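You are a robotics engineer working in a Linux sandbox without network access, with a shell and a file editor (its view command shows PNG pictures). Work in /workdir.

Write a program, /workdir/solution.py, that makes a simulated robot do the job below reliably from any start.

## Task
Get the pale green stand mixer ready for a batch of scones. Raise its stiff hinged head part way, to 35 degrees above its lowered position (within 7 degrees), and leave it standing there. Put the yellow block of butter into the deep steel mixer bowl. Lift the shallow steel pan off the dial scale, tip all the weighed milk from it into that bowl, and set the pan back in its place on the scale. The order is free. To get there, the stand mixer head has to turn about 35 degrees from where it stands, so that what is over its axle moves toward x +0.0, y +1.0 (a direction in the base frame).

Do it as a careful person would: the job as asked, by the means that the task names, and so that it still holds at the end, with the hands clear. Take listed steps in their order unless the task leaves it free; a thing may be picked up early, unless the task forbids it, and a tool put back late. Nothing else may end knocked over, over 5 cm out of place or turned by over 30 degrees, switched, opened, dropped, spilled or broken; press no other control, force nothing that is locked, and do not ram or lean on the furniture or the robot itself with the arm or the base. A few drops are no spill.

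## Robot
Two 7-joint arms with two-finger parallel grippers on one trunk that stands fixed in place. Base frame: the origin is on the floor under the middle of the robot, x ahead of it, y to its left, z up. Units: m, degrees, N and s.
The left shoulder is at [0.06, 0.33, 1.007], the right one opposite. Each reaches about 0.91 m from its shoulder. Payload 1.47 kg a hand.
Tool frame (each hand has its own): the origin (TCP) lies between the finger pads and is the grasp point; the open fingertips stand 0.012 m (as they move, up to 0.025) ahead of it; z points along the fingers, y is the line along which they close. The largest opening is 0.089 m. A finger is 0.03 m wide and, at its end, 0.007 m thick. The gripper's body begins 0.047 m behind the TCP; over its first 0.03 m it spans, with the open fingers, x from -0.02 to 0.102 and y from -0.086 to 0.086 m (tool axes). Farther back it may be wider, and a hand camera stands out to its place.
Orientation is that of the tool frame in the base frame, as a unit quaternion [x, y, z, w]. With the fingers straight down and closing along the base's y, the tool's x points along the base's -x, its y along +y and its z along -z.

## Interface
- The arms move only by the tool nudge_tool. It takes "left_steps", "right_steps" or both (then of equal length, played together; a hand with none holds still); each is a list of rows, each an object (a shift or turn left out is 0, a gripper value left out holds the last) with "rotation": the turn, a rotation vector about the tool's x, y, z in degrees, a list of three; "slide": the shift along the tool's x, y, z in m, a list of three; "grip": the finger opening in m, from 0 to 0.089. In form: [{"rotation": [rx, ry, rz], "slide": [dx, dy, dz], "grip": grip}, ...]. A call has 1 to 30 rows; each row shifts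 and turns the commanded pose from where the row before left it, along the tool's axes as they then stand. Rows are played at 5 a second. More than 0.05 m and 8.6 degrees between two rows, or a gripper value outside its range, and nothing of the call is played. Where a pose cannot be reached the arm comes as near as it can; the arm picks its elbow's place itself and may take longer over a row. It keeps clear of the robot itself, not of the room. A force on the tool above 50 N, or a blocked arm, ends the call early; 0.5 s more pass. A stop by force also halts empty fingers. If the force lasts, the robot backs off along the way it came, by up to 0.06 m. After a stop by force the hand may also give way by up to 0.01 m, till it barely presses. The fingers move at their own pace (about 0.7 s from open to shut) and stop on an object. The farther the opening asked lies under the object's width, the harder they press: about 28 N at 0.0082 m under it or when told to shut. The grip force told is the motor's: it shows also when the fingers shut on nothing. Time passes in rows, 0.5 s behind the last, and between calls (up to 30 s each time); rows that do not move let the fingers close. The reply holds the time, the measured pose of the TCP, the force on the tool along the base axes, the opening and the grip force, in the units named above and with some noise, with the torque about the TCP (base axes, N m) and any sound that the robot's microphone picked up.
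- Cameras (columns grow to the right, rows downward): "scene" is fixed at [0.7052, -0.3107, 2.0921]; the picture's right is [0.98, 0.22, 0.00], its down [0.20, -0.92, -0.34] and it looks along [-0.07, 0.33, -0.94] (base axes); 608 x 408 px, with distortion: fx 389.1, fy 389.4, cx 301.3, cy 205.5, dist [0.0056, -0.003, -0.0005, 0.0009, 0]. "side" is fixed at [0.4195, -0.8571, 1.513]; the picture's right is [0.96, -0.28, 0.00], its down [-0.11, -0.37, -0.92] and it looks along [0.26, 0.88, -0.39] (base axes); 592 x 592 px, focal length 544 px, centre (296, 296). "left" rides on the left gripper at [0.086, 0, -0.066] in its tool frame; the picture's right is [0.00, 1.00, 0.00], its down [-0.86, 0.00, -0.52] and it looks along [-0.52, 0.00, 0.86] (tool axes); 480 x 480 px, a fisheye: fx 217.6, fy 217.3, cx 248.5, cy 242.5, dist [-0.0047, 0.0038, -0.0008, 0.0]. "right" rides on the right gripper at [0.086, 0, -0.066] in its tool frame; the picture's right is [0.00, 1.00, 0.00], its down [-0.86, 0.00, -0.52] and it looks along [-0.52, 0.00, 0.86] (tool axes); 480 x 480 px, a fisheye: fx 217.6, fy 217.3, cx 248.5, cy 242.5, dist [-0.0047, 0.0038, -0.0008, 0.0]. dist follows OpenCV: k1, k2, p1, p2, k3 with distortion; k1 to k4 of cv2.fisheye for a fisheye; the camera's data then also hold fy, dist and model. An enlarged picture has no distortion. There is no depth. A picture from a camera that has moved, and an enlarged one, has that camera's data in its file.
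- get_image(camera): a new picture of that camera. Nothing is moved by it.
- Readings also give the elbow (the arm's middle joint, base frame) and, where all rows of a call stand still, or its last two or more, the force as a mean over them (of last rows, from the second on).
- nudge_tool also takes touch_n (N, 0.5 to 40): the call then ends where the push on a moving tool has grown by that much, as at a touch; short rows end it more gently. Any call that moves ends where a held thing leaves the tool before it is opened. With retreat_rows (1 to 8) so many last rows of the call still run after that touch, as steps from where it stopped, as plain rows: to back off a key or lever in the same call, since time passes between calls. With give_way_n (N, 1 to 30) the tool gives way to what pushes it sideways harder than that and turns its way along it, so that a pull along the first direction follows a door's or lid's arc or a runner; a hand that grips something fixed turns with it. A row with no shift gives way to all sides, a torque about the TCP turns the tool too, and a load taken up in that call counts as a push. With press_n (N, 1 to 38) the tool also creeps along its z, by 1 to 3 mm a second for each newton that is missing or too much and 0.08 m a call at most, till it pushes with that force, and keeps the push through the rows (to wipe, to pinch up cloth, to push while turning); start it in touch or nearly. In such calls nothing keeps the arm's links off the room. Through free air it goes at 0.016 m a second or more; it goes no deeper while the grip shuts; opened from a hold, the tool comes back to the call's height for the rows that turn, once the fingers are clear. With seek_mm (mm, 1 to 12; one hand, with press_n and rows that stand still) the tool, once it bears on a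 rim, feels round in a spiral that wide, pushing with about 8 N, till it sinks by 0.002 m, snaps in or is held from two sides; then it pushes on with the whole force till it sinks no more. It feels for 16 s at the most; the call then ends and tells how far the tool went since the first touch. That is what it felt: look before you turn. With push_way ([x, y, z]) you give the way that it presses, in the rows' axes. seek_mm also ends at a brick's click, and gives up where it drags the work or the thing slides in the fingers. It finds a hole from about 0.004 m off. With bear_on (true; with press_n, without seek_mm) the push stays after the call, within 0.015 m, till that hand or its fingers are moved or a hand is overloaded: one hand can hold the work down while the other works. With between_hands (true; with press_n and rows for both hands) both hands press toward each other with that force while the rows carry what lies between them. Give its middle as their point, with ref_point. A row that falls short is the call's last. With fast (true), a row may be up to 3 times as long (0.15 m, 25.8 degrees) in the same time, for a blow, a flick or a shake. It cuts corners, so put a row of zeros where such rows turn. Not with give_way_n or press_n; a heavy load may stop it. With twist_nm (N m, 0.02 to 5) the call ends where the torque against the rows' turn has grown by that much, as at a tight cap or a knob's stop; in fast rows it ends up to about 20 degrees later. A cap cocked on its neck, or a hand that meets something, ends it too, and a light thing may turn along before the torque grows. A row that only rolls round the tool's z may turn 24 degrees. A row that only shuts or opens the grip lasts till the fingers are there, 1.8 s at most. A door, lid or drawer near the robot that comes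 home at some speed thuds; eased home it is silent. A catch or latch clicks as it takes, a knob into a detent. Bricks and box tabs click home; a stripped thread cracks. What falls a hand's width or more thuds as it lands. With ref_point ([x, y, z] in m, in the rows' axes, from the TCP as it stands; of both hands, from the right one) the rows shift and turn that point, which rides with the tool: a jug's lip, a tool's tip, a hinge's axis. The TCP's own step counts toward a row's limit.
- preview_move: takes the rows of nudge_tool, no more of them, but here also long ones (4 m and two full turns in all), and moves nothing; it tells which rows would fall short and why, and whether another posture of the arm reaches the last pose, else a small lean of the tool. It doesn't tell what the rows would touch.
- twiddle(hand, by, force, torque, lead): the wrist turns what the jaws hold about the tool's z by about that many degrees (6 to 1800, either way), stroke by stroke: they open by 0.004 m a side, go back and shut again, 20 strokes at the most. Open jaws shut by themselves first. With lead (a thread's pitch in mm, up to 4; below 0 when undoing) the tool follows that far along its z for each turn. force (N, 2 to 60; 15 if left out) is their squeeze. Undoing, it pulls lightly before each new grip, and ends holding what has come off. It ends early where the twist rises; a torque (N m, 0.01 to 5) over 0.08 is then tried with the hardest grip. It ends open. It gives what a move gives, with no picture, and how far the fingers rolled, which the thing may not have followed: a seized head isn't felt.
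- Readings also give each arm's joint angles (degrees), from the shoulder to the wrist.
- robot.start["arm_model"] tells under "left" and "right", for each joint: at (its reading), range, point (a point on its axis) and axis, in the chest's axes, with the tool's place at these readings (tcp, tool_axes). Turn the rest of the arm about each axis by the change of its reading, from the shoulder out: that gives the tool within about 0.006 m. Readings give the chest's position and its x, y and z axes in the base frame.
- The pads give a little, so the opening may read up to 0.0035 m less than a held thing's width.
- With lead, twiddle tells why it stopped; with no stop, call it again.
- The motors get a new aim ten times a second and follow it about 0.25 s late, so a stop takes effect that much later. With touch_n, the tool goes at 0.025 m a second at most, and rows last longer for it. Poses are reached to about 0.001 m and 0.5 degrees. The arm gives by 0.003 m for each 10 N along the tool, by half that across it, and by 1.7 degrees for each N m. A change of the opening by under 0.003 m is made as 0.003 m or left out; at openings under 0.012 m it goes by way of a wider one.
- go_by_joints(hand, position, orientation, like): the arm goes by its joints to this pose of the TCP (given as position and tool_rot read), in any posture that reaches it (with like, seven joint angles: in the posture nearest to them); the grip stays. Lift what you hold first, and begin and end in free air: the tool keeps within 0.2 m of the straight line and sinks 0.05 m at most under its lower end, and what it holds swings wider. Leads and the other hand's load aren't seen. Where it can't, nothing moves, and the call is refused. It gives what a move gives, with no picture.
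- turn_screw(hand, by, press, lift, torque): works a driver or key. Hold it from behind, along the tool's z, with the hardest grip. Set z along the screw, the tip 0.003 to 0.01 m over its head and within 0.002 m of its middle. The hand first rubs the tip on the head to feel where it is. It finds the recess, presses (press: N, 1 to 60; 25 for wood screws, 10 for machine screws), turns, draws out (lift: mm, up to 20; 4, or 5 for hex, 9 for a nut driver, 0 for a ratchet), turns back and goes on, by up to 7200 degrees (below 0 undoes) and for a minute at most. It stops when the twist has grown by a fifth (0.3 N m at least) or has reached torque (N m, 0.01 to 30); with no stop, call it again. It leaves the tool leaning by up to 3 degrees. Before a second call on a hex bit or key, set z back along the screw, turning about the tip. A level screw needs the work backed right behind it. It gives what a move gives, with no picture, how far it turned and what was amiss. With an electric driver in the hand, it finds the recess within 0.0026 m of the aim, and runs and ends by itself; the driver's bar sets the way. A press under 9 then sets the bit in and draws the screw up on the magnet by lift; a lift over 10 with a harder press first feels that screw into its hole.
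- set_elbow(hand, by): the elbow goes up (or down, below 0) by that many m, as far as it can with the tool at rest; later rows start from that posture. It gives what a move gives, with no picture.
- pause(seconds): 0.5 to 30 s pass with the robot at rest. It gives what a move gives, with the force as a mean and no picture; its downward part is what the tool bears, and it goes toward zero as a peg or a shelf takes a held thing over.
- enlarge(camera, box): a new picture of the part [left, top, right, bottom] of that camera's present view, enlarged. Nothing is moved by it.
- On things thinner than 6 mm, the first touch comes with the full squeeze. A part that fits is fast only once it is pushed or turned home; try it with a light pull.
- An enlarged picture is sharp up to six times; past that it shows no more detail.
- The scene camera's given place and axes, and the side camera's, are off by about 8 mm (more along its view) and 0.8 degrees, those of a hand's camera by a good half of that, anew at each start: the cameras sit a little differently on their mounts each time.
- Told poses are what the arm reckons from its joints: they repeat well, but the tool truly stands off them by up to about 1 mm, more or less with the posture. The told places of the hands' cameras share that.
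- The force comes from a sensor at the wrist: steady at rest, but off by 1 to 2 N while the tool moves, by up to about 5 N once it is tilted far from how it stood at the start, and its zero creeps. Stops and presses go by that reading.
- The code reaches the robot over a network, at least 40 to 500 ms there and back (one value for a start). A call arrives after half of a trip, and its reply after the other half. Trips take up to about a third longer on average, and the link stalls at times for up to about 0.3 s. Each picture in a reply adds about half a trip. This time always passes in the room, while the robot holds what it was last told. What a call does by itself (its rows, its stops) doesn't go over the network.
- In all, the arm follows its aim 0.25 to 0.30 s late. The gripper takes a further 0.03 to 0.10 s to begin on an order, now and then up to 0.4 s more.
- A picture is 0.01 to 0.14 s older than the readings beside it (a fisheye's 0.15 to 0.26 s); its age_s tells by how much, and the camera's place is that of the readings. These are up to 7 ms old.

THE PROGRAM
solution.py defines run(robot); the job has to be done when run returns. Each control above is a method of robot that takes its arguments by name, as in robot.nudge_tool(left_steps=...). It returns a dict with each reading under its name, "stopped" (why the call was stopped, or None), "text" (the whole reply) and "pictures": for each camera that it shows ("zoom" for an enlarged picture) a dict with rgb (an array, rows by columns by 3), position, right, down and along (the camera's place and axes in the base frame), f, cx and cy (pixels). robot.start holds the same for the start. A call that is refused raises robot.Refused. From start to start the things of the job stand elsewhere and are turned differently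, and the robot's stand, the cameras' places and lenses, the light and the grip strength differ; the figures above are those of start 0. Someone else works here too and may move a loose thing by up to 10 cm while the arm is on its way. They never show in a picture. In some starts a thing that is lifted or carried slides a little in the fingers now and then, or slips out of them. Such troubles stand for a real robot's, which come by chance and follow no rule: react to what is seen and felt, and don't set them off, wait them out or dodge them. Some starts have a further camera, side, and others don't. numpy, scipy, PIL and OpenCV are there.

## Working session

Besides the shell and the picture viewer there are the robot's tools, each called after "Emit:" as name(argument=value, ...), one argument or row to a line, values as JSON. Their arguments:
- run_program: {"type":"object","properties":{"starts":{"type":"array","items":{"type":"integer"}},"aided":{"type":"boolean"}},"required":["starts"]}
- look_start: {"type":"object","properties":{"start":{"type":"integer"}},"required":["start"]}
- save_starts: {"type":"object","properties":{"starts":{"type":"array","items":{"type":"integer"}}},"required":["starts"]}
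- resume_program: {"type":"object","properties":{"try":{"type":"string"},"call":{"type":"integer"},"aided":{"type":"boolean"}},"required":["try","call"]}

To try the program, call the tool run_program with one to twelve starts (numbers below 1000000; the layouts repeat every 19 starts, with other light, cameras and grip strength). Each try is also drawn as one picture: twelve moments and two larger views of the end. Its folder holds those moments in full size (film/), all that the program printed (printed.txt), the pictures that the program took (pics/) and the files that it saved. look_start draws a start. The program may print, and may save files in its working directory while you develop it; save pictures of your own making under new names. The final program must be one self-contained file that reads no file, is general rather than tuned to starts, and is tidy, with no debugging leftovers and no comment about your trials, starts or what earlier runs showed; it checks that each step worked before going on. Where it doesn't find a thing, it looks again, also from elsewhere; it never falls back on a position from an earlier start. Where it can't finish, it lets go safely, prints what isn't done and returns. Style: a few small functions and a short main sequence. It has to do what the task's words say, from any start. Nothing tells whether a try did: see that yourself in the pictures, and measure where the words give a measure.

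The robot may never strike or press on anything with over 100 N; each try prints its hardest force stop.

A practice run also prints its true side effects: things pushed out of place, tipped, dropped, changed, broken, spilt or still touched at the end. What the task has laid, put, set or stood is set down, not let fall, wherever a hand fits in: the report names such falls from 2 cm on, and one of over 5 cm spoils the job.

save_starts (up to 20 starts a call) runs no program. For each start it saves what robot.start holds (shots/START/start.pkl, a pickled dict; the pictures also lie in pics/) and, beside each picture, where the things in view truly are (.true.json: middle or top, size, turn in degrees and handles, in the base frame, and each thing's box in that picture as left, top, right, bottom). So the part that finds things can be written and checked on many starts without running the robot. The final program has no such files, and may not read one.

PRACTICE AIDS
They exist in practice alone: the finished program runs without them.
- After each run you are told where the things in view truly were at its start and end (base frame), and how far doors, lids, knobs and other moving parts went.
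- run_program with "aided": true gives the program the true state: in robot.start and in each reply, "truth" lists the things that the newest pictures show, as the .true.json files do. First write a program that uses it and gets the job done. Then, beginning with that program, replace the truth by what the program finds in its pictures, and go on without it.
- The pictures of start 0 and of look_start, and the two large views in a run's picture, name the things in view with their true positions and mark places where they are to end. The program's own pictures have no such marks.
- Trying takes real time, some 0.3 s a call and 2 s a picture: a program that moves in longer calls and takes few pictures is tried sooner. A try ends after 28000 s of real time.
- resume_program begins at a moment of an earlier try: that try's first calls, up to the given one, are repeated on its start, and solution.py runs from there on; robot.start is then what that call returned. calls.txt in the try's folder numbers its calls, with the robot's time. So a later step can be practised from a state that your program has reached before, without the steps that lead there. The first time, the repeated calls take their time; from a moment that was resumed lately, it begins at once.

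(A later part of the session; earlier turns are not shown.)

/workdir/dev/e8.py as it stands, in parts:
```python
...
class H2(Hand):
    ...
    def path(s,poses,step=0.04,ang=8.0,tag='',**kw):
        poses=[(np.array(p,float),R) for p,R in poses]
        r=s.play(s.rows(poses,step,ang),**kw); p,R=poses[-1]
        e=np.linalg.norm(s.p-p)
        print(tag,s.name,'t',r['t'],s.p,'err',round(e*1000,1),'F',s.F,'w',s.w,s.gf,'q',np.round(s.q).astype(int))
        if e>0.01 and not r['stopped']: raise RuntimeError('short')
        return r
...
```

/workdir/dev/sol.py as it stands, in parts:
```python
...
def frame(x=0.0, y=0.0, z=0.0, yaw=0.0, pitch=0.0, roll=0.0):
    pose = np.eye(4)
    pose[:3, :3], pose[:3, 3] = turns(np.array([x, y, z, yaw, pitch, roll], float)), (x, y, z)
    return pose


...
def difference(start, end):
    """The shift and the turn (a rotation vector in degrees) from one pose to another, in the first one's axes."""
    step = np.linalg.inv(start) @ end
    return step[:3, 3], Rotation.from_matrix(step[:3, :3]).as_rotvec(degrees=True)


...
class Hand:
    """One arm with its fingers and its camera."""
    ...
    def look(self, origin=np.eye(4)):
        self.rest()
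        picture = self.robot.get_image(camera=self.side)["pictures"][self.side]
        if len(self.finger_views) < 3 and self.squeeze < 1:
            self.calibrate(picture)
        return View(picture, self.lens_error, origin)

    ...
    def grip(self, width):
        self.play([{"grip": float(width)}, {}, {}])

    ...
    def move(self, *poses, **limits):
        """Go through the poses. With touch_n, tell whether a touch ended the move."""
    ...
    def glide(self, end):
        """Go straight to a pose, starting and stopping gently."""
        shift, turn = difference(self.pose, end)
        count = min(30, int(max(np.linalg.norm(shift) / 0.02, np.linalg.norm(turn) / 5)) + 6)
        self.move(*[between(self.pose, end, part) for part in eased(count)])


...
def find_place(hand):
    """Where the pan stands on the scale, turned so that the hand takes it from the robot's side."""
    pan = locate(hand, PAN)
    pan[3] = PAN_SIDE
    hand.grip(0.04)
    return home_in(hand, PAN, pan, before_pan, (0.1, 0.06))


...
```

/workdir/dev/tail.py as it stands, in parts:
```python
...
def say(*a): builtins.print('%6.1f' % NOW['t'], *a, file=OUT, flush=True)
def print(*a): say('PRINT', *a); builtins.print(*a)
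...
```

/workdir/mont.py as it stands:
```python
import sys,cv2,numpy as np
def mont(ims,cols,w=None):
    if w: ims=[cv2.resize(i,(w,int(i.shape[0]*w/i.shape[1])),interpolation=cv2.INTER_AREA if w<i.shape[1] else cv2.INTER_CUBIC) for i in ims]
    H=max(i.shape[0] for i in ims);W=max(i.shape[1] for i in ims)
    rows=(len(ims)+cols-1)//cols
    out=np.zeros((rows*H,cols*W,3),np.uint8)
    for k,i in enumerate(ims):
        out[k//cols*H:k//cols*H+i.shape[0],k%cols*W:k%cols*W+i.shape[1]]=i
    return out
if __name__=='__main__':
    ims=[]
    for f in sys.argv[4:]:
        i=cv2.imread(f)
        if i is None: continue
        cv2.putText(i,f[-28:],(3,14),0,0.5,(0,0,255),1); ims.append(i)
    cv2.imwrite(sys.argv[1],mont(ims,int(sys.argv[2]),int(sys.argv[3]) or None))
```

Emit:
run_program(
  starts=[112,113,114,115,116,117,118,119,120,121,122,123],
)

```text
start 112: the program ran to its end; ended at 225 s after 111 calls; force stops 0; side effects: none; picture: runs/033_start112/film.png
truly, at the start (base frame, m): stand mixer head middle [0.544, 0.38, 1.186], turned to -0.0 degrees (shut 0.0, open 50.0); butter middle [0.496, -0.195, 0.918], turned -161.0 degrees; mixer bowl middle [0.524, 0.006, 0.975], turned -101.0 degrees; scale pan middle [0.872, 0.012, 1.147], turned -180.0 degrees; stand mixer beater middle [0.545, 0.3, 1.032], turned to 0.0 degrees (shut 0.0, open 180.0); stand mixer speed dial middle [0.617, 0.455, 1.189], turned to 0.0 degrees (shut 0.0, open 120.0); stand mixer middle [0.545, 0.37, 1.013], turned 0.0 degrees
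truly, at the end (base frame, m): stand mixer head middle [0.543, 0.433, 1.247], turned to 34.3 degrees (shut 0.0, open 50.0); butter middle [0.519, 0.018, 0.937], turned -143.0 degrees; mixer bowl middle [0.524, 0.006, 0.975], turned -101.0 degrees; scale pan middle [0.87, 0.011, 1.147], turned -180.0 degrees; stand mixer beater middle [0.544, 0.279, 1.165], turned to 0.0 degrees (shut 0.0, open 180.0); stand mixer speed dial middle [0.616, 0.495, 1.208], turned to 0.0 degrees (shut 0.0, open 120.0); stand mixer middle [0.545, 0.37, 1.013], turned 0.0 degrees
truly, parts that move: stand mixer head turns from 0 (shut) to 50 (open) degrees: -0 at the start, -0 to 34.3 on the way, 34.3 at the end; stand mixer beater turns from 0 (shut) to 180 (open) degrees: 0 at the start, 0 to 0 on the way, 0 at the end; stand mixer speed dial turns from 0 (shut) to 120 (open) degrees: 0 at the start, 0 to 0 on the way, 0 at the end; dial scale needle turns from -60 (shut) to 380 (open) degrees: 9 at the start, -15.9 to 9 on the way, 0 at the end; dial scale cradle slides from -2 (shut) to 16 (open) mm: 0.4 at the start, -0.7 to 0.4 on the way, 0 at the end

start 113: the program ran to its end; ended at 404 s after 185 calls; force stops 0; side effects: spilled 40 ml or g; something was spilt; picture: runs/033_start113/film.png
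truly, at the start (base frame, m): stand mixer head middle [0.544, 0.33, 1.186], turned to -0.0 degrees (shut 0.0, open 50.0); butter middle [0.519, -0.215, 0.918], turned 149.0 degrees; mixer bowl middle [0.501, -0.005, 0.975], turned 85.0 degrees; scale pan middle [0.872, -0.038, 1.147], turned -180.0 degrees; stand mixer speed dial middle [0.617, 0.405, 1.189], turned to 0.0 degrees (shut 0.0, open 120.0); stand mixer beater middle [0.545, 0.25, 1.032], turned to 0.0 degrees (shut 0.0, open 180.0); stand mixer middle [0.545, 0.32, 1.013], turned 0.0 degrees
truly, at the end (base frame, m): stand mixer head middle [0.543, 0.384, 1.248], turned to 34.8 degrees (shut 0.0, open 50.0); butter middle [0.486, -0.172, 0.918], turned 153.0 degrees; mixer bowl middle [0.506, -0.008, 0.975], turned 81.0 degrees; scale pan middle [0.872, -0.039, 1.147], turned 179.0 degrees; stand mixer beater middle [0.544, 0.229, 1.167], turned to 0.0 degrees (shut 0.0, open 180.0); stand mixer speed dial middle [0.616, 0.446, 1.208], turned to 0.0 degrees (shut 0.0, open 120.0); stand mixer middle [0.545, 0.32, 1.013], turned 0.0 degrees
truly, parts that move: stand mixer head turns from 0 (shut) to 50 (open) degrees: -0 at the start, -0 to 34.8 on the way, 34.8 at the end; stand mixer speed dial turns from 0 (shut) to 120 (open) degrees: 0 at the start, 0 to 0 on the way, 0 at the end; stand mixer beater turns from 0 (shut) to 180 (open) degrees: 0 at the start, 0 to 0 on the way, 0 at the end; dial scale needle turns from -60 (shut) to 380 (open) degrees: 9 at the start, -16 to 13 on the way, 0 at the end; dial scale cradle slides from -2 (shut) to 16 (open) mm: 0.4 at the start, -0.7 to 0.5 on the way, 0 at the end
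Not done: putting the butter into the bowl (the butter cannot be approached)

start 114: the program ran to its end; ended at 256 s after 108 calls; force stops 0; side effects: none; picture: runs/033_start114/film.png
truly, at the start (base frame, m): stand mixer head middle [0.544, 0.33, 1.186], turned to -0.0 degrees (shut 0.0, open 50.0); butter middle [0.726, -0.314, 0.918], turned 32.0 degrees; mixer bowl middle [0.528, 0.027, 0.975], turned -178.0 degrees; scale pan middle [0.872, -0.038, 1.147], turned -180.0 degrees; stand mixer speed dial middle [0.617, 0.405, 1.189], turned to 0.0 degrees (shut 0.0, open 120.0); stand mixer beater middle [0.545, 0.25, 1.032], turned to 0.0 degrees (shut 0.0, open 180.0); stand mixer middle [0.545, 0.32, 1.013], turned 0.0 degrees
truly, at the end (base frame, m): stand mixer head middle [0.543, 0.381, 1.246], turned to 33.7 degrees (shut 0.0, open 50.0); butter middle [0.538, 0.022, 0.937], turned 37.0 degrees; mixer bowl middle [0.528, 0.027, 0.975], turned -178.0 degrees; scale pan middle [0.874, -0.038, 1.147], turned 180.0 degrees; stand mixer beater middle [0.544, 0.229, 1.163], turned to 0.0 degrees (shut 0.0, open 180.0); stand mixer speed dial middle [0.616, 0.444, 1.207], turned to 0.0 degrees (shut 0.0, open 120.0); stand mixer middle [0.545, 0.32, 1.013], turned 0.0 degrees
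truly, parts that move: stand mixer head turns from 0 (shut) to 50 (open) degrees: -0 at the start, -0 to 33.7 on the way, 33.7 at the end; stand mixer speed dial turns from 0 (shut) to 120 (open) degrees: 0 at the start, 0 to 0 on the way, 0 at the end; stand mixer beater turns from 0 (shut) to 180 (open) degrees: 0 at the start, 0 to 0 on the way, 0 at the end; dial scale needle turns from -60 (shut) to 380 (open) degrees: 9 at the start, -16 to 17.8 on the way, 0 at the end; dial scale cradle slides from -2 (shut) to 16 (open) mm: 0.4 at the start, -0.7 to 0.7 on the way, 0 at the end

start 115: the program ran to its end; ended at 272 s after 131 calls; force stops 0; side effects: spilled 14 ml or g; something was spilt; picture: runs/033_start115/film.png
truly, at the start (base frame, m): stand mixer head middle [0.544, 0.28, 1.186], turned to -0.0 degrees (shut 0.0, open 50.0); butter middle [0.717, -0.385, 0.918], turned -159.0 degrees; mixer bowl middle [0.505, -0.087, 0.975], turned 179.0 degrees; scale pan middle [0.872, -0.088, 1.147], turned -180.0 degrees; stand mixer speed dial middle [0.617, 0.355, 1.189], turned to 0.0 degrees (shut 0.0, open 120.0); stand mixer beater middle [0.545, 0.2, 1.032], turned to 0.0 degrees (shut 0.0, open 180.0); stand mixer middle [0.545, 0.27, 1.013], turned 0.0 degrees
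truly, at the end (base frame, m): stand mixer head middle [0.543, 0.334, 1.248], turned to 34.8 degrees (shut 0.0, open 50.0); butter middle [0.513, -0.091, 0.937], turned -152.0 degrees; mixer bowl middle [0.505, -0.087, 0.975], turned 180.0 degrees; scale pan middle [0.875, -0.086, 1.147], turned 177.0 degrees; stand mixer beater middle [0.544, 0.179, 1.167], turned to 0.0 degrees (shut 0.0, open 180.0); stand mixer speed dial middle [0.616, 0.396, 1.208], turned to 0.0 degrees (shut 0.0, open 120.0); stand mixer middle [0.545, 0.27, 1.013], turned 0.0 degrees
truly, parts that move: stand mixer head turns from 0 (shut) to 50 (open) degrees: -0 at the start, -0 to 34.8 on the way, 34.8 at the end; stand mixer speed dial turns from 0 (shut) to 120 (open) degrees: 0 at the start, 0 to 0 on the way, 0 at the end; stand mixer beater turns from 0 (shut) to 180 (open) degrees: 0 at the start, 0 to 0 on the way, 0 at the end; dial scale needle turns from -60 (shut) to 380 (open) degrees: 9 at the start, -15.9 to 13 on the way, 0 at the end; dial scale cradle slides from -2 (shut) to 16 (open) mm: 0.4 at the start, -0.7 to 0.5 on the way, 0 at the end

start 116: the program ran to its end; ended at 255 s after 123 calls; force stops 0; side effects: none; picture: runs/033_start116/film.png
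truly, at the start (base frame, m): stand mixer head middle [0.544, 0.33, 1.186], turned to -0.0 degrees (shut 0.0, open 50.0); butter middle [0.596, -0.333, 0.918], turned -16.0 degrees; mixer bowl middle [0.516, -0.064, 0.975], turned -55.0 degrees; scale pan middle [0.872, -0.038, 1.147], turned -180.0 degrees; stand mixer speed dial middle [0.617, 0.405, 1.189], turned to 0.0 degrees (shut 0.0, open 120.0); stand mixer beater middle [0.545, 0.25, 1.032], turned to 0.0 degrees (shut 0.0, open 180.0); stand mixer middle [0.545, 0.32, 1.013], turned 0.0 degrees
truly, at the end (base frame, m): stand mixer head middle [0.543, 0.382, 1.246], turned to 33.8 degrees (shut 0.0, open 50.0); butter middle [0.495, -0.054, 0.937], turned 32.0 degrees; mixer bowl middle [0.516, -0.064, 0.975], turned -55.0 degrees; scale pan middle [0.87, -0.036, 1.147], turned -179.0 degrees; stand mixer beater middle [0.544, 0.229, 1.163], turned to 0.0 degrees (shut 0.0, open 180.0); stand mixer speed dial middle [0.616, 0.445, 1.208], turned to 0.0 degrees (shut 0.0, open 120.0); stand mixer middle [0.545, 0.32, 1.013], turned 0.0 degrees
truly, parts that move: stand mixer head turns from 0 (shut) to 50 (open) degrees: -0 at the start, -0 to 33.8 on the way, 33.8 at the end; stand mixer speed dial turns from 0 (shut) to 120 (open) degrees: 0 at the start, 0 to 0 on the way, 0 at the end; stand mixer beater turns from 0 (shut) to 180 (open) degrees: 0 at the start, 0 to 0 on the way, 0 at the end; dial scale needle turns from -60 (shut) to 380 (open) degrees: 9 at the start, -16 to 9.4 on the way, 0 at the end; dial scale cradle slides from -2 (shut) to 16 (open) mm: 0.4 at the start, -0.7 to 0.4 on the way, -0 at the end

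start 117: the program ran to its end; ended at 262 s after 120 calls; force stops 0; side effects: none; picture: runs/033_start117/film.png
truly, at the start (base frame, m): stand mixer head middle [0.544, 0.38, 1.186], turned to -0.0 degrees (shut 0.0, open 50.0); butter middle [0.639, -0.271, 0.918], turned -6.0 degrees; mixer bowl middle [0.537, 0.043, 0.975], turned 173.0 degrees; scale pan middle [0.872, 0.012, 1.147], turned -180.0 degrees; stand mixer beater middle [0.545, 0.3, 1.032], turned to 0.0 degrees (shut 0.0, open 180.0); stand mixer speed dial middle [0.617, 0.455, 1.189], turned to 0.0 degrees (shut 0.0, open 120.0); stand mixer middle [0.545, 0.37, 1.013], turned 0.0 degrees
truly, at the end (base frame, m): stand mixer head middle [0.543, 0.433, 1.247], turned to 34.6 degrees (shut 0.0, open 50.0); butter middle [0.544, 0.033, 0.938], turned 37.0 degrees; mixer bowl middle [0.537, 0.043, 0.975], turned 173.0 degrees; scale pan middle [0.88, 0.001, 1.148], turned 173.0 degrees; stand mixer beater middle [0.544, 0.279, 1.166], turned to 0.0 degrees (shut 0.0, open 180.0); stand mixer speed dial middle [0.616, 0.496, 1.208], turned to 0.0 degrees (shut 0.0, open 120.0); stand mixer middle [0.545, 0.37, 1.013], turned 0.0 degrees
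truly, parts that move: stand mixer head turns from 0 (shut) to 50 (open) degrees: -0 at the start, -0 to 34.6 on the way, 34.6 at the end; stand mixer beater turns from 0 (shut) to 180 (open) degrees: 0 at the start, 0 to 0 on the way, 0 at the end; stand mixer speed dial turns from 0 (shut) to 120 (open) degrees: 0 at the start, 0 to 0 on the way, 0 at the end; dial scale needle turns from -60 (shut) to 380 (open) degrees: 9 at the start, -16 to 17.5 on the way, 0 at the end; dial scale cradle slides from -2 (shut) to 16 (open) mm: 0.4 at the start, -0.7 to 0.7 on the way, 0 at the end

start 118: the program ran to its end; ended at 242 s after 108 calls; force stops 0; side effects: none; picture: runs/033_start118/film.png
truly, at the start (base frame, m): stand mixer head middle [0.544, 0.33, 1.186], turned to -0.0 degrees (shut 0.0, open 50.0); butter middle [0.722, -0.304, 0.918], turned 39.0 degrees; mixer bowl middle [0.519, -0.027, 0.975], turned -44.0 degrees; scale pan middle [0.872, -0.038, 1.147], turned -180.0 degrees; stand mixer speed dial middle [0.617, 0.405, 1.189], turned to 0.0 degrees (shut 0.0, open 120.0); stand mixer beater middle [0.545, 0.25, 1.032], turned to 0.0 degrees (shut 0.0, open 180.0); stand mixer middle [0.545, 0.32, 1.013], turned 0.0 degrees
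truly, at the end (base frame, m): stand mixer head middle [0.543, 0.383, 1.247], turned to 34.4 degrees (shut 0.0, open 50.0); butter middle [0.498, -0.02, 0.937], turned 35.0 degrees; mixer bowl middle [0.519, -0.027, 0.975], turned -44.0 degrees; scale pan middle [0.87, -0.039, 1.147], turned 180.0 degrees; stand mixer beater middle [0.544, 0.229, 1.165], turned to 0.0 degrees (shut 0.0, open 180.0); stand mixer speed dial middle [0.616, 0.445, 1.208], turned to 0.0 degrees (shut 0.0, open 120.0); stand mixer middle [0.545, 0.32, 1.013], turned 0.0 degrees
truly, parts that move: stand mixer head turns from 0 (shut) to 50 (open) degrees: -0 at the start, -0 to 34.4 on the way, 34.4 at the end; stand mixer speed dial turns from 0 (shut) to 120 (open) degrees: 0 at the start, 0 to 0 on the way, 0 at the end; stand mixer beater turns from 0 (shut) to 180 (open) degrees: 0 at the start, 0 to 0 on the way, 0 at the end; dial scale needle turns from -60 (shut) to 380 (open) degrees: 9 at the start, -16 to 12 on the way, 0 at the end; dial scale cradle slides from -2 (shut) to 16 (open) mm: 0.4 at the start, -0.7 to 0.5 on the way, 0 at the end

start 119: the program ran to its end; ended at 252 s after 117 calls; force stops 0; side effects: none; picture: runs/033_start119/film.png
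truly, at the start (base frame, m): stand mixer head middle [0.544, 0.33, 1.186], turned to -0.0 degrees (shut 0.0, open 50.0); butter middle [0.492, -0.323, 0.918], turned 10.0 degrees; mixer bowl middle [0.583, -0.061, 0.975], turned 88.0 degrees; scale pan middle [0.872, -0.038, 1.147], turned -180.0 degrees; stand mixer speed dial middle [0.617, 0.405, 1.189], turned to 0.0 degrees (shut 0.0, open 120.0); stand mixer beater middle [0.545, 0.25, 1.032], turned to 0.0 degrees (shut 0.0, open 180.0); stand mixer middle [0.545, 0.32, 1.013], turned 0.0 degrees
truly, at the end (base frame, m): stand mixer head middle [0.543, 0.383, 1.247], turned to 34.6 degrees (shut 0.0, open 50.0); butter middle [0.571, -0.084, 0.937], turned 26.0 degrees; mixer bowl middle [0.582, -0.061, 0.975], turned 88.0 degrees; scale pan middle [0.874, -0.037, 1.147], turned -180.0 degrees; stand mixer beater middle [0.544, 0.229, 1.166], turned to 0.0 degrees (shut 0.0, open 180.0); stand mixer speed dial middle [0.616, 0.446, 1.208], turned to 0.0 degrees (shut 0.0, open 120.0); stand mixer middle [0.545, 0.32, 1.013], turned 0.0 degrees
truly, parts that move: stand mixer head turns from 0 (shut) to 50 (open) degrees: -0 at the start, -0 to 34.6 on the way, 34.6 at the end; stand mixer speed dial turns from 0 (shut) to 120 (open) degrees: 0 at the start, 0 to 0 on the way, 0 at the end; stand mixer beater turns from 0 (shut) to 180 (open) degrees: 0 at the start, 0 to 0 on the way, 0 at the end; dial scale needle turns from -60 (shut) to 380 (open) degrees: 9 at the start, -16 to 13.2 on the way, 0 at the end; dial scale cradle slides from -2 (shut) to 16 (open) mm: 0.4 at the start, -0.7 to 0.6 on the way, 0 at the end

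start 120: the program ran to its end; ended at 227 s after 111 calls; force stops 0; side effects: none; picture: runs/033_start120/film.png
truly, at the start (base frame, m): stand mixer head middle [0.544, 0.33, 1.186], turned to -0.0 degrees (shut 0.0, open 50.0); butter middle [0.661, -0.29, 0.918], turned 147.0 degrees; mixer bowl middle [0.562, -0.07, 0.975], turned 1.0 degrees; scale pan middle [0.872, -0.038, 1.147], turned -180.0 degrees; stand mixer speed dial middle [0.617, 0.405, 1.189], turned to 0.0 degrees (shut 0.0, open 120.0); stand mixer beater middle [0.545, 0.25, 1.032], turned to 0.0 degrees (shut 0.0, open 180.0); stand mixer middle [0.545, 0.32, 1.013], turned 0.0 degrees
truly, at the end (base frame, m): stand mixer head middle [0.543, 0.385, 1.248], turned to 35.3 degrees (shut 0.0, open 50.0); butter middle [0.533, -0.076, 0.937], turned -152.0 degrees; mixer bowl middle [0.562, -0.07, 0.975], turned 1.0 degrees; scale pan middle [0.872, -0.038, 1.147], turned -180.0 degrees; stand mixer beater middle [0.544, 0.23, 1.169], turned to 0.0 degrees (shut 0.0, open 180.0); stand mixer speed dial middle [0.616, 0.446, 1.208], turned to 0.0 degrees (shut 0.0, open 120.0); stand mixer middle [0.545, 0.32, 1.013], turned 0.0 degrees
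truly, parts that move: stand mixer head turns from 0 (shut) to 50 (open) degrees: -0 at the start, -0 to 35.3 on the way, 35.3 at the end; stand mixer speed dial turns from 0 (shut) to 120 (open) degrees: 0 at the start, 0 to 0 on the way, 0 at the end; stand mixer beater turns from 0 (shut) to 180 (open) degrees: 0 at the start, 0 to 0 on the way, 0 at the end; dial scale needle turns from -60 (shut) to 380 (open) degrees: 9 at the start, -15.9 to 14.9 on the way, 0 at the end; dial scale cradle slides from -2 (shut) to 16 (open) mm: 0.4 at the start, -0.7 to 0.6 on the way, 0 at the end

start 121: the program ran to its end; ended at 277 s after 120 calls; force stops 0; side effects: none; picture: runs/033_start121/film.png
truly, at the start (base frame, m): stand mixer head middle [0.544, 0.38, 1.186], turned to -0.0 degrees (shut 0.0, open 50.0); butter middle [0.445, -0.27, 0.918], turned 70.0 degrees; mixer bowl middle [0.534, -0.013, 0.975], turned 8.0 degrees; scale pan middle [0.872, 0.012, 1.147], turned -180.0 degrees; stand mixer beater middle [0.545, 0.3, 1.032], turned to 0.0 degrees (shut 0.0, open 180.0); stand mixer speed dial middle [0.617, 0.455, 1.189], turned to 0.0 degrees (shut 0.0, open 120.0); stand mixer middle [0.545, 0.37, 1.013], turned 0.0 degrees
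truly, at the end (base frame, m): stand mixer head middle [0.543, 0.433, 1.247], turned to 34.6 degrees (shut 0.0, open 50.0); butter middle [0.507, -0.022, 0.937], turned 34.0 degrees; mixer bowl middle [0.534, -0.013, 0.975], turned 9.0 degrees; scale pan middle [0.871, 0.013, 1.147], turned -179.0 degrees; stand mixer beater middle [0.544, 0.279, 1.166], turned to 0.0 degrees (shut 0.0, open 180.0); stand mixer speed dial middle [0.616, 0.496, 1.208], turned to 0.0 degrees (shut 0.0, open 120.0); stand mixer middle [0.545, 0.37, 1.013], turned 0.0 degrees
truly, parts that move: stand mixer head turns from 0 (shut) to 50 (open) degrees: -0 at the start, -0 to 34.6 on the way, 34.6 at the end; stand mixer beater turns from 0 (shut) to 180 (open) degrees: 0 at the start, 0 to 0 on the way, 0 at the end; stand mixer speed dial turns from 0 (shut) to 120 (open) degrees: 0 at the start, 0 to 0 on the way, 0 at the end; dial scale needle turns from -60 (shut) to 380 (open) degrees: 9 at the start, -15.9 to 13.7 on the way, 0 at the end; dial scale cradle slides from -2 (shut) to 16 (open) mm: 0.4 at the start, -0.7 to 0.6 on the way, 0 at the end

start 122: the program ran to its end; ended at 229 s after 109 calls; force stops 0; side effects: none; picture: runs/033_start122/film.png
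truly, at the start (base frame, m): stand mixer head middle [0.544, 0.28, 1.186], turned to -0.0 degrees (shut 0.0, open 50.0); butter middle [0.718, -0.283, 0.918], turned -101.0 degrees; mixer bowl middle [0.524, -0.136, 0.975], turned 87.0 degrees; scale pan middle [0.872, -0.088, 1.147], turned -180.0 degrees; stand mixer speed dial middle [0.617, 0.355, 1.189], turned to 0.0 degrees (shut 0.0, open 120.0); stand mixer beater middle [0.545, 0.2, 1.032], turned to 0.0 degrees (shut 0.0, open 180.0); stand mixer middle [0.545, 0.27, 1.013], turned 0.0 degrees
truly, at the end (base frame, m): stand mixer head middle [0.543, 0.333, 1.247], turned to 34.4 degrees (shut 0.0, open 50.0); butter middle [0.511, -0.159, 0.938], turned 20.0 degrees; mixer bowl middle [0.524, -0.136, 0.975], turned 87.0 degrees; scale pan middle [0.868, -0.089, 1.147], turned -180.0 degrees; stand mixer beater middle [0.544, 0.179, 1.165], turned to 0.0 degrees (shut 0.0, open 180.0); stand mixer speed dial middle [0.616, 0.395, 1.208], turned to 0.0 degrees (shut 0.0, open 120.0); stand mixer middle [0.545, 0.27, 1.013], turned 0.0 degrees
truly, parts that move: stand mixer head turns from 0 (shut) to 50 (open) degrees: -0 at the start, -0 to 34.4 on the way, 34.4 at the end; stand mixer speed dial turns from 0 (shut) to 120 (open) degrees: 0 at the start, 0 to 0 on the way, 0 at the end; stand mixer beater turns from 0 (shut) to 180 (open) degrees: 0 at the start, 0 to 0 on the way, 0 at the end; dial scale needle turns from -60 (shut) to 380 (open) degrees: 9 at the start, -16 to 19.6 on the way, 0 at the end; dial scale cradle slides from -2 (shut) to 16 (open) mm: 0.4 at the start, -0.7 to 0.8 on the way, 0 at the end

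start 123: the program ran to its end; ended at 273 s after 137 calls; force stops 0; side effects: scale pan tipped; spilled 103 ml or g; scale pan was dropped, not set down; something was spilt; picture: runs/033_start123/film.png
truly, at the start (base frame, m): stand mixer head middle [0.544, 0.33, 1.186], turned to -0.0 degrees (shut 0.0, open 50.0); butter middle [0.571, -0.317, 0.918], turned 83.0 degrees; mixer bowl middle [0.539, -0.064, 0.975], turned -46.0 degrees; scale pan middle [0.872, -0.038, 1.147], turned -180.0 degrees; stand mixer speed dial middle [0.617, 0.405, 1.189], turned to 0.0 degrees (shut 0.0, open 120.0); stand mixer beater middle [0.545, 0.25, 1.032], turned to 0.0 degrees (shut 0.0, open 180.0); stand mixer middle [0.545, 0.32, 1.013], turned 0.0 degrees
truly, at the end (base frame, m): stand mixer head middle [0.543, 0.383, 1.247], turned to 34.6 degrees (shut 0.0, open 50.0); butter middle [0.516, -0.057, 0.937], turned 31.0 degrees; mixer bowl middle [0.537, -0.065, 0.975], turned -46.0 degrees; scale pan middle [0.675, -0.1, 0.988], turned 163.0 degrees; stand mixer beater middle [0.544, 0.229, 1.166], turned to 0.0 degrees (shut 0.0, open 180.0); stand mixer speed dial middle [0.616, 0.446, 1.208], turned to 0.0 degrees (shut 0.0, open 120.0); stand mixer middle [0.545, 0.32, 1.013], turned 0.0 degrees
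truly, parts that move: stand mixer head turns from 0 (shut) to 50 (open) degrees: -0 at the start, -0 to 34.6 on the way, 34.6 at the end; stand mixer speed dial turns from 0 (shut) to 120 (open) degrees: 0 at the start, 0 to 0 on the way, 0 at the end; stand mixer beater turns from 0 (shut) to 180 (open) degrees: 0 at the start, 0 to 0 on the way, 0 at the end; dial scale needle turns from -60 (shut) to 380 (open) degrees: 9 at the start, -16 to 9 on the way, -16 at the end; dial scale cradle slides from -2 (shut) to 16 (open) mm: 0.4 at the start, -0.7 to 0.4 on the way, -0.7 at the end
Not done: setting the pan back on the scale (the pan is not where it was)
```

View /workdir/runs/033_start123/film.png

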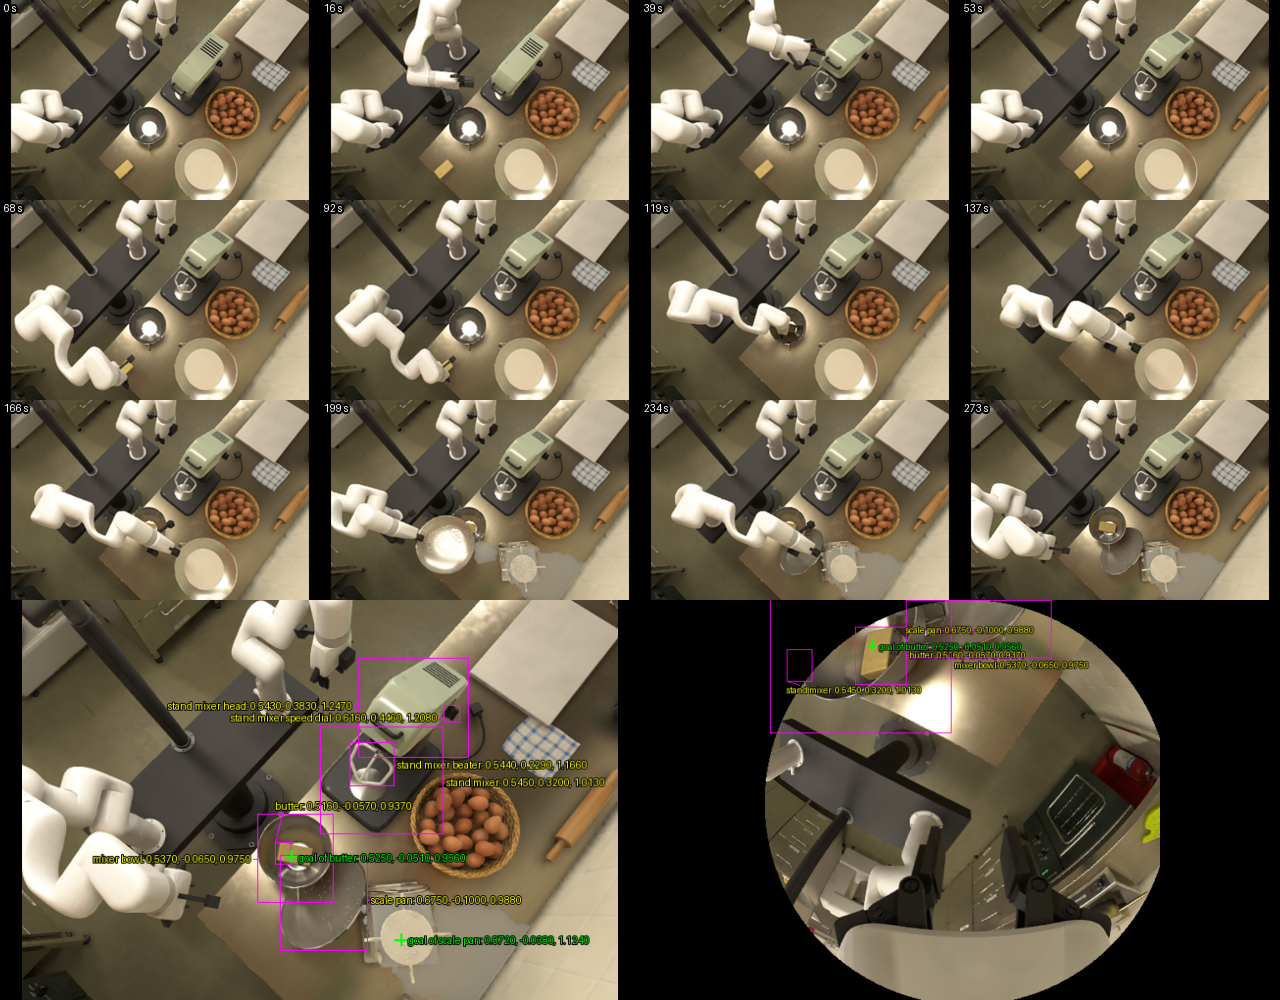

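```bash
cd /workdir; cat > dev/pics.py <<'P'
import sys,glob,cv2,os
sys.path.insert(0,'/workdir')
from mont import mont
ims=[]
for spec in sys.argv[3:]:
    run,a,b=spec.split(':'); T={l.split()[0]:l.split()[1] for l in open(f'/workdir/runs/{run}/calls.txt')}
    for f in sorted(glob.glob(f'/workdir/runs/{run}/pics/*_right.png')):
        n=int(os.path.basename(f)[:3]); t=float(T.get(str(n),0))
        if float(a)<=t<=float(b):
            im=cv2.imread(f); cv2.putText(im,f'{run[9:]} #{n} {t:.0f}s',(3,16),0,0.6,(0,0,255),2); ims.append(im)
cv2.imwrite('/workdir/v/a.png',mont(ims,int(sys.argv[1]),int(sys.argv[2]))); print(len(ims))
P
awk '$2>170' runs/033_start123/calls.txt | awk '{printf "%s:%s:%s ", $1,$2,substr($4,1,1)}'; python3 dev/pics.py 4 400 033_start123:205:260
```

```text
84:170.9:n 85:172.1:p 86:172.2:g 87:173.9:n 88:175.3:n 89:176.7:n 90:178.1:n 91:180.5:n 92:181.6:p 93:182.8:p 94:182.9:g 95:188.7:n 96:189.8:p 97:189.9:g 98:192.0:n 99:193.1:p 100:193.2:g 101:194.6:p 102:194.7:g 103:198.8:n 104:205.4:n 105:206.6:p 106:206.7:g 107:209.7:p 108:214.4:n 109:215.5:p 110:215.6:g 111:221.7:n 112:222.8:p 113:225.6:n 114:226.7:p 115:226.8:g 116:228.8:n 117:231.0:n 118:234.2:n 119:237.1:n 120:238.2:p 121:238.3:g 122:239.8:n 123:242.3:n 124:245.6:n 125:248.4:n 126:249.5:p 127:249.6:g 128:251.2:n 129:253.4:n 130:256.6:n 131:259.4:n 132:260.5:p 133:260.6:g 134:262.2:n 135:264.4:n 136:267.6:n 137:273.1:n 6
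```

View /workdir/v/a.png

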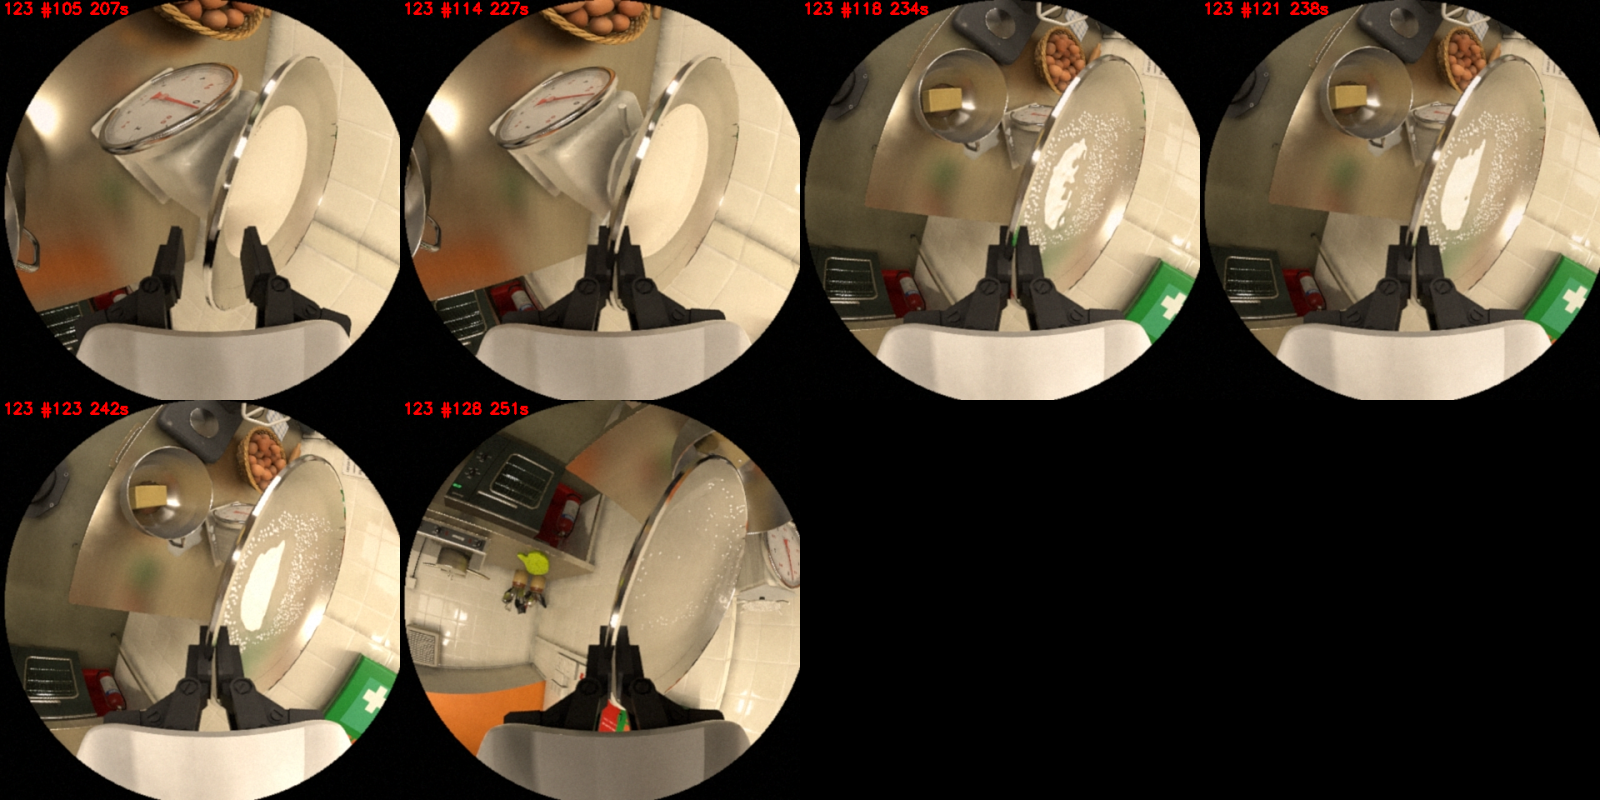

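```bash
cd /workdir; cat dev/x4.py; for d in runs/019_start35 runs/021_start35; do echo $d; grep EXP $d/out.txt | cut -c8-120 | head -40; done; for d in runs/022* runs/023*; do echo $d $(grep -E "^(PITCH|DEPTH)" $d/solution.py | tr '\n' ' '); grep -E "EXP.*(SLIDE|lift)" $d/out.txt | cut -c14-70 | head -6| tr '\n' '|'; echo; done
```

```text
def run(robot):
    hand = Hand(robot, "right")
    place = find_place(hand)
    def trial(rel, pitch, depth):
        hand.look(); t = NOW['truth']['scale pan']; c = np.array(t['centre']) + [0, 0, .021]
        az = (rel + t['yaw'] + 180 + 180) % 360 - 180
        g = frame(*c, az) @ frame(-0.1345, 0, 0, pitch=pitch) @ frame(yaw=90, roll=90) @ frame(z=depth)
        hand.move(g @ frame(z=-0.012)); hand.move(g)
        for w in (0.025, 0.018, 0.013, 0): hand.grip(w)
        w0 = hand.width; p0 = hand.pose
        hand.move(frame(z=0.02) @ hand.pose); v = hand.look(hand.pose @ np.linalg.inv(g) @ frame(*c, az)); u = NOW['truth']['scale pan']; w1 = hand.width
        x, sc = _search(lambda s: pan_score(v, s), 0, (.008, .008, .025, 0, 12, 8), 30000)
        say('EXP az %.0f pitch %d depth %.0f: w %.1f %.1f' % (az, pitch, depth * 1e3, w0 * 1e3, w1 * 1e3), 'yaw', t['yaw'], u['yaw'], 'tilt', u['tilt'], np.round((np.array(u['centre']) - t['centre'] - (hand.pose - g)[:3, 3]) * 1e3), t['centre'], (x * [1e3, 1e3, 1e3, 1, 1, 1]).round(1))
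        hand.move(g); hand.grip(0.03)
    for pitch in (52, 48, 44):
        for depth in (0.016, 0.012, 0.008, 0.003, -0.002, -0.007): trial(12.9, pitch, depth)
runs/019_start35
EXP az 8 rel 8 pitch 48 depth 8: w 5.7 5.7 yaw -180.0 177.0 tilt 3 [-1. -6.  7.] [0.872, -0.038, 1.147]
EXP az 12 rel 14 pitch 48 depth 8: w 4.8 4.8 yaw 178.0 179.0 tilt 0 [-1.  1. 13.] [0.872, -0.043, 1.147]
EXP az 16 rel 17 pitch 48 depth 8: w 5.1 5.1 yaw 179.0 -179.0 tilt 2 [-2.  5. 13.] [0.871, -0.042, 1.147]
EXP az 20 rel 20 pitch 48 depth 8: w 6.0 5.7 yaw -180.0 -176.0 tilt 4 [-4.  6.  7.] [0.869, -0.038, 1.147]
EXP az 24 rel 21 pitch 48 depth 8: w 6.9 6.3 yaw -177.0 -173.0 tilt 4 [-6.  7.  6.] [0.867, -0.032, 1.147]
EXP az 28 rel 22 pitch 48 depth 8: w 6.9 6.3 yaw -174.0 -170.0 tilt 2 [-4.  7. 10.] [0.863, -0.027, 1.148]
EXP az 32 rel 23 pitch 48 depth 8: w 7.5 7.5 yaw -171.0 -168.0 tilt 2 [-5.  5. 11.] [0.861, -0.022, 1.148]
EXP az 36 rel 25 pitch 48 depth 8: w 7.5 7.5 yaw -169.0 -168.0 tilt 2 [-3.  2. 13.] [0.858, -0.019, 1.149]
EXP az 40 rel 28 pitch 48 depth 8: w 7.5 7.5 yaw -168.0 -168.0 tilt 3 [-1.  1. 11.] [0.856, -0.017, 1.149]
EXP az 44 rel 32 pitch 48 depth 8: w 6.3 6.3 yaw -168.0 -170.0 tilt 4 [ 1. -4.  9.] [0.855, -0.017, 1.149]
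runs/021_start35
EXP az 13 pitch 52 depth 16: w 8.7 6.9 yaw -180.0 180.0 tilt 6 [ -3.  -2. -15.] [0.872, -0.038, 1.147] [  8.    5
EXP az 13 pitch 52 depth 12: w 6.9 6.0 yaw -180.0 -180.0 tilt 6 [ -2.  -1. -14.] [0.87, -0.037, 1.147] [  8.    4
EXP az 13 pitch 52 depth 8: w 5.7 5.1 yaw -180.0 -180.0 tilt 5 [ -1.  -0. -12.] [0.87, -0.037, 1.147] [  4.1  -0.
EXP az 13 pitch 52 depth 3: w 3.9 3.9 yaw -180.0 -180.0 tilt 2 [-1. -0. -4.] [0.871, -0.037, 1.147] [ 6.7  3.  -4
EXP az 13 pitch 52 depth -2: w 2.7 3.3 yaw -180.0 -180.0 tilt 1 [-0.  0.  1.] [0.87, -0.037, 1.147] [ 7.5  2.4 -3
EXP az 14 pitch 52 depth -7: w 2.7 3.6 yaw -179.0 -179.0 tilt 2 [-1.  0. -3.] [0.871, -0.036, 1.147] [ 3.8  4.8 -
EXP az 14 pitch 48 depth 16: w 7.2 6.3 yaw -179.0 -179.0 tilt 5 [ -1.   0. -12.] [0.87, -0.036, 1.147] [  8.    5
EXP az 14 pitch 48 depth 12: w 6.0 6.0 yaw -179.0 -179.0 tilt 2 [-0.  1. -6.] [0.87, -0.036, 1.147] [ 8.   4.6 -2
EXP az 14 pitch 48 depth 8: w 5.1 5.1 yaw -179.0 -179.0 tilt 1 [ 0.  2. -2.] [0.871, -0.035, 1.147] [ 7.   4.2 -3
EXP az 14 pitch 48 depth 3: w 3.6 3.6 yaw -179.0 -179.0 tilt 3 [1. 0. 6.] [0.871, -0.034, 1.147] [ 7.8  2.   3.5 
EXP az 14 pitch 48 depth -2: w 3.3 3.3 yaw -179.0 -179.0 tilt 5 [ 1.  1. 12.] [0.874, -0.035, 1.147] [ 5.7  3.3 1
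EXP az 14 pitch 48 depth -7: w 3.3 3.6 yaw -179.0 -179.0 tilt 3 [0. 2. 6.] [0.877, -0.035, 1.147] [ 4.   5.   7.1
EXP az 14 pitch 44 depth 16: w 6.3 6.3 yaw -179.0 -179.0 tilt 1 [ 1.  0. -1.] [0.878, -0.032, 1.147] [ 8.   5.6  
EXP az 14 pitch 44 depth 12: w 6.0 6.0 yaw -179.0 -178.0 tilt 2 [1. 2. 4.] [0.879, -0.031, 1.147] [ 7.3  3.7  1.9
EXP az 14 pitch 44 depth 8: w 5.1 5.1 yaw -179.0 -179.0 tilt 4 [2. 1. 9.] [0.88, -0.031, 1.147] [ 6.6  2.6  7.9  
EXP az 14 pitch 44 depth 3: w 3.9 3.6 yaw -179.0 -178.0 tilt 7 [ 1.  3. 16.] [0.883, -0.029, 1.148] [-0.1  3.8 16
EXP az 14 pitch 44 depth -2: w 3.3 3.3 yaw -179.0 -178.0 tilt 9 [ 2.  1. 19.] [0.885, -0.028, 1.148] [ 5.8  4.  1
EXP az 15 pitch 44 depth -7: w 4.5 4.5 yaw -178.0 -177.0 tilt 3 [2. 3. 6.] [0.89, -0.027, 1.148] [ 5.   4.3  4.5 
runs/022_start1 PITCH, DEPTH = 44.5, 0.015
lift [-0. 76. 98.] 2 6.5 3.2|SLIDE 0 [ 1. 72. 98.] 5 6.8 3.3|lift [  1.  67. 104.] 8 9.2 3.3|lift [-1. 77. 99.] 2 6.5 3.4|SLIDE 0 [  0.  66. 101.] 9 8.3 3.1|lift [ -0.  68. 101.] 7 7.7 3.2|
runs/022_start31 PITCH, DEPTH = 44.5, 0.015
lift [ 0. 80. 96.] 1 6.4 2.3|lift [ 1. 78. 97.] 1 6.4 2.4|lift [ 0. 79. 96.] 1 6.4 2.3|lift [ 1. 80. 97.] 0 6.4 2.6|lift [ 1. 79. 97.] 2 6.4 2.2|SLIDE 1 [ 0. 68. 99.] 7 8.0 2.1|
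runs/022_start32 PITCH, DEPTH = 44.5, 0.015
lift [ 1. 80. 97.] 0 6.5 3.3|SLIDE 0 [ 0. 84. 99.] 3 5.2 4.1|lift [ 0. 80. 96.] 0 6.5 3.2|SLIDE 0 [ 1. 83. 99.] 3 5.6 4.1|lift [ 0. 80. 97.] 0 6.5 3.0|SLIDE 0 [ 1. 84. 99.] 2 5.6 4.0|
runs/023_start1 PITCH, DEPTH = 47, 0.011
lift [  0.  80. 100.] 3 6.0 3.3|SLIDE 1 [  0.  84. 100.] 0 5.3 3.0|lift [ 1. 80. 99.] 2 6.5 3.2|lift [  1.  82. 100.] 1 5.6 3.2|lift [ 2. 80. 99.] 2 6.0 3.2|SLIDE 1 [  1.  85. 100.] 1 4.8 3.2|
runs/023_start32 PITCH, DEPTH = 47, 0.011
lift [ 0. 84. 98.] 1 5.6 3.2|SLIDE 3 [ 1. 90. 98.] 3 4.0 3.1|lift [ 1. 84. 98.] 1 5.6 3.2|SLIDE 3 [ 1. 90. 99.] 4 4.0 3.0|lift [-0. 83. 98.] 1 5.6 3.2|lift [-0. 84. 98.] 1 5.9 3.1|
```

```bash
cd /workdir; cat > dev/x7.py <<'P'
def run(robot):
    hand = Hand(robot, "right")
    place = find_place(hand)
    def trial(pitch, s, rel=12.9):
        hand.look(); t = NOW['truth']['scale pan']; c = np.array(t['centre']) + [0, 0, .021]
        az = (rel + t['yaw'] + 180 + 180) % 360 - 180
        g = frame(*c, az) @ frame(-0.1189, 0, -0.0208, pitch=pitch) @ frame(yaw=90, roll=90) @ frame(z=s)
        if hand.move(g @ frame(z=-0.02), g, touch_n=2):
            say('EXP pitch %d s %.0f touched' % (pitch, s * 1e3), (difference(g, hand.pose)[0] * 1e3).round(1), NOW['r']['right_contact_force']); hand.move(g @ frame(z=-0.03)); return
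        for w in (0.025, 0.018, 0.013, 0): hand.grip(w)
        w0 = hand.width; F = NOW['r']['right_contact_force']
        hand.move(frame(z=0.02) @ hand.pose); hand.look(); u = NOW['truth']['scale pan']; w1 = hand.width
        say('EXP pitch %d s %.0f: w %.1f %.1f' % (pitch, s * 1e3, w0 * 1e3, w1 * 1e3), 'F', F, 'yaw', t['yaw'], u['yaw'], 'tilt', u['tilt'], np.round((np.array(u['centre']) - t['centre'] - (hand.pose - g)[:3, 3]) * 1e3), t['centre'])
        hand.move(g @ frame(z=0), touch_n=3); hand.grip(0.035)
    for s in (-0.012, -0.008, -0.004, 0, 0.004, 0.008, 0.012, 0.016):
        trial(np.interp(s, (-0.014, 0.004), (45, 37)), s)
    hand.glide(hand.pose @ frame(z=-0.07))
P
cat dev/sol.py dev/x7.py dev/tail.py > solution.py
```

```text
(no output)
```

Emit:
run_program(
  starts=[35],
  aided=true,
)

```text
start 35: the program ran to its end; ended at 142 s after 105 calls; force stops 0; side effects: none; picture: runs/034_start35/film.png
truly, at the start (base frame, m): stand mixer head middle [0.544, 0.33, 1.186], turned to -0.0 degrees (shut 0.0, open 50.0); butter middle [0.467, -0.291, 0.918], turned -34.0 degrees; mixer bowl middle [0.536, -0.091, 0.975], turned 176.0 degrees; scale pan middle [0.872, -0.038, 1.147], turned -180.0 degrees; stand mixer speed dial middle [0.617, 0.405, 1.189], turned to 0.0 degrees (shut 0.0, open 120.0); stand mixer beater middle [0.545, 0.25, 1.032], turned to 0.0 degrees (shut 0.0, open 180.0); stand mixer middle [0.545, 0.32, 1.013], turned 0.0 degrees
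truly, at the end (base frame, m): stand mixer head middle [0.544, 0.33, 1.186], turned to -0.0 degrees (shut 0.0, open 50.0); butter middle [0.467, -0.291, 0.918], turned -34.0 degrees; mixer bowl middle [0.536, -0.091, 0.975], turned 176.0 degrees; scale pan middle [0.853, -0.041, 1.148], turned 179.0 degrees; dial scale cradle middle [0.872, -0.038, 1.12], slid to 0.0004 (shut -0.002, open 0.016); dial scale needle middle [0.79, 0.042, 1.007], turned to 8.9 degrees (shut -60.0, open 380.0); dial scale middle [0.85, -0.017, 0.998], turned -135.0 degrees; stand mixer speed dial middle [0.617, 0.405, 1.189], turned to 0.0 degrees (shut 0.0, open 120.0); stand mixer beater middle [0.545, 0.25, 1.032], turned to 0.0 degrees (shut 0.0, open 180.0); stand mixer middle [0.545, 0.32, 1.013], turned 0.0 degrees; egg middle [0.78, 0.224, 0.995], turned 139.0 degrees; egg middle [0.816, 0.22, 0.965], turned -173.0 degrees; egg middle [0.763, 0.252, 0.966], turned -166.0 degrees; egg middle [0.841, 0.253, 0.988], turned -17.0 degrees; egg middle [0.876, 0.229, 0.965], turned -143.0 degrees; egg middle [0.81, 0.28, 0.966], turned -129.0 degrees
truly, parts that move: stand mixer head turns from 0 (shut) to 50 (open) degrees: -0 at the start, -0 to -0 on the way, -0 at the end; stand mixer speed dial turns from 0 (shut) to 120 (open) degrees: 0 at the start, 0 to 0 on the way, 0 at the end; stand mixer beater turns from 0 (shut) to 180 (open) degrees: 0 at the start, 0 to 0 on the way, 0 at the end; dial scale cradle slides from -2 (shut) to 16 (open) mm: 0.4 at the start, -0.7 to 1.8 on the way, 0.4 at the end; dial scale needle turns from -60 (shut) to 380 (open) degrees: 9 at the start, -16 to 44.1 on the way, 8.9 at the end
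```

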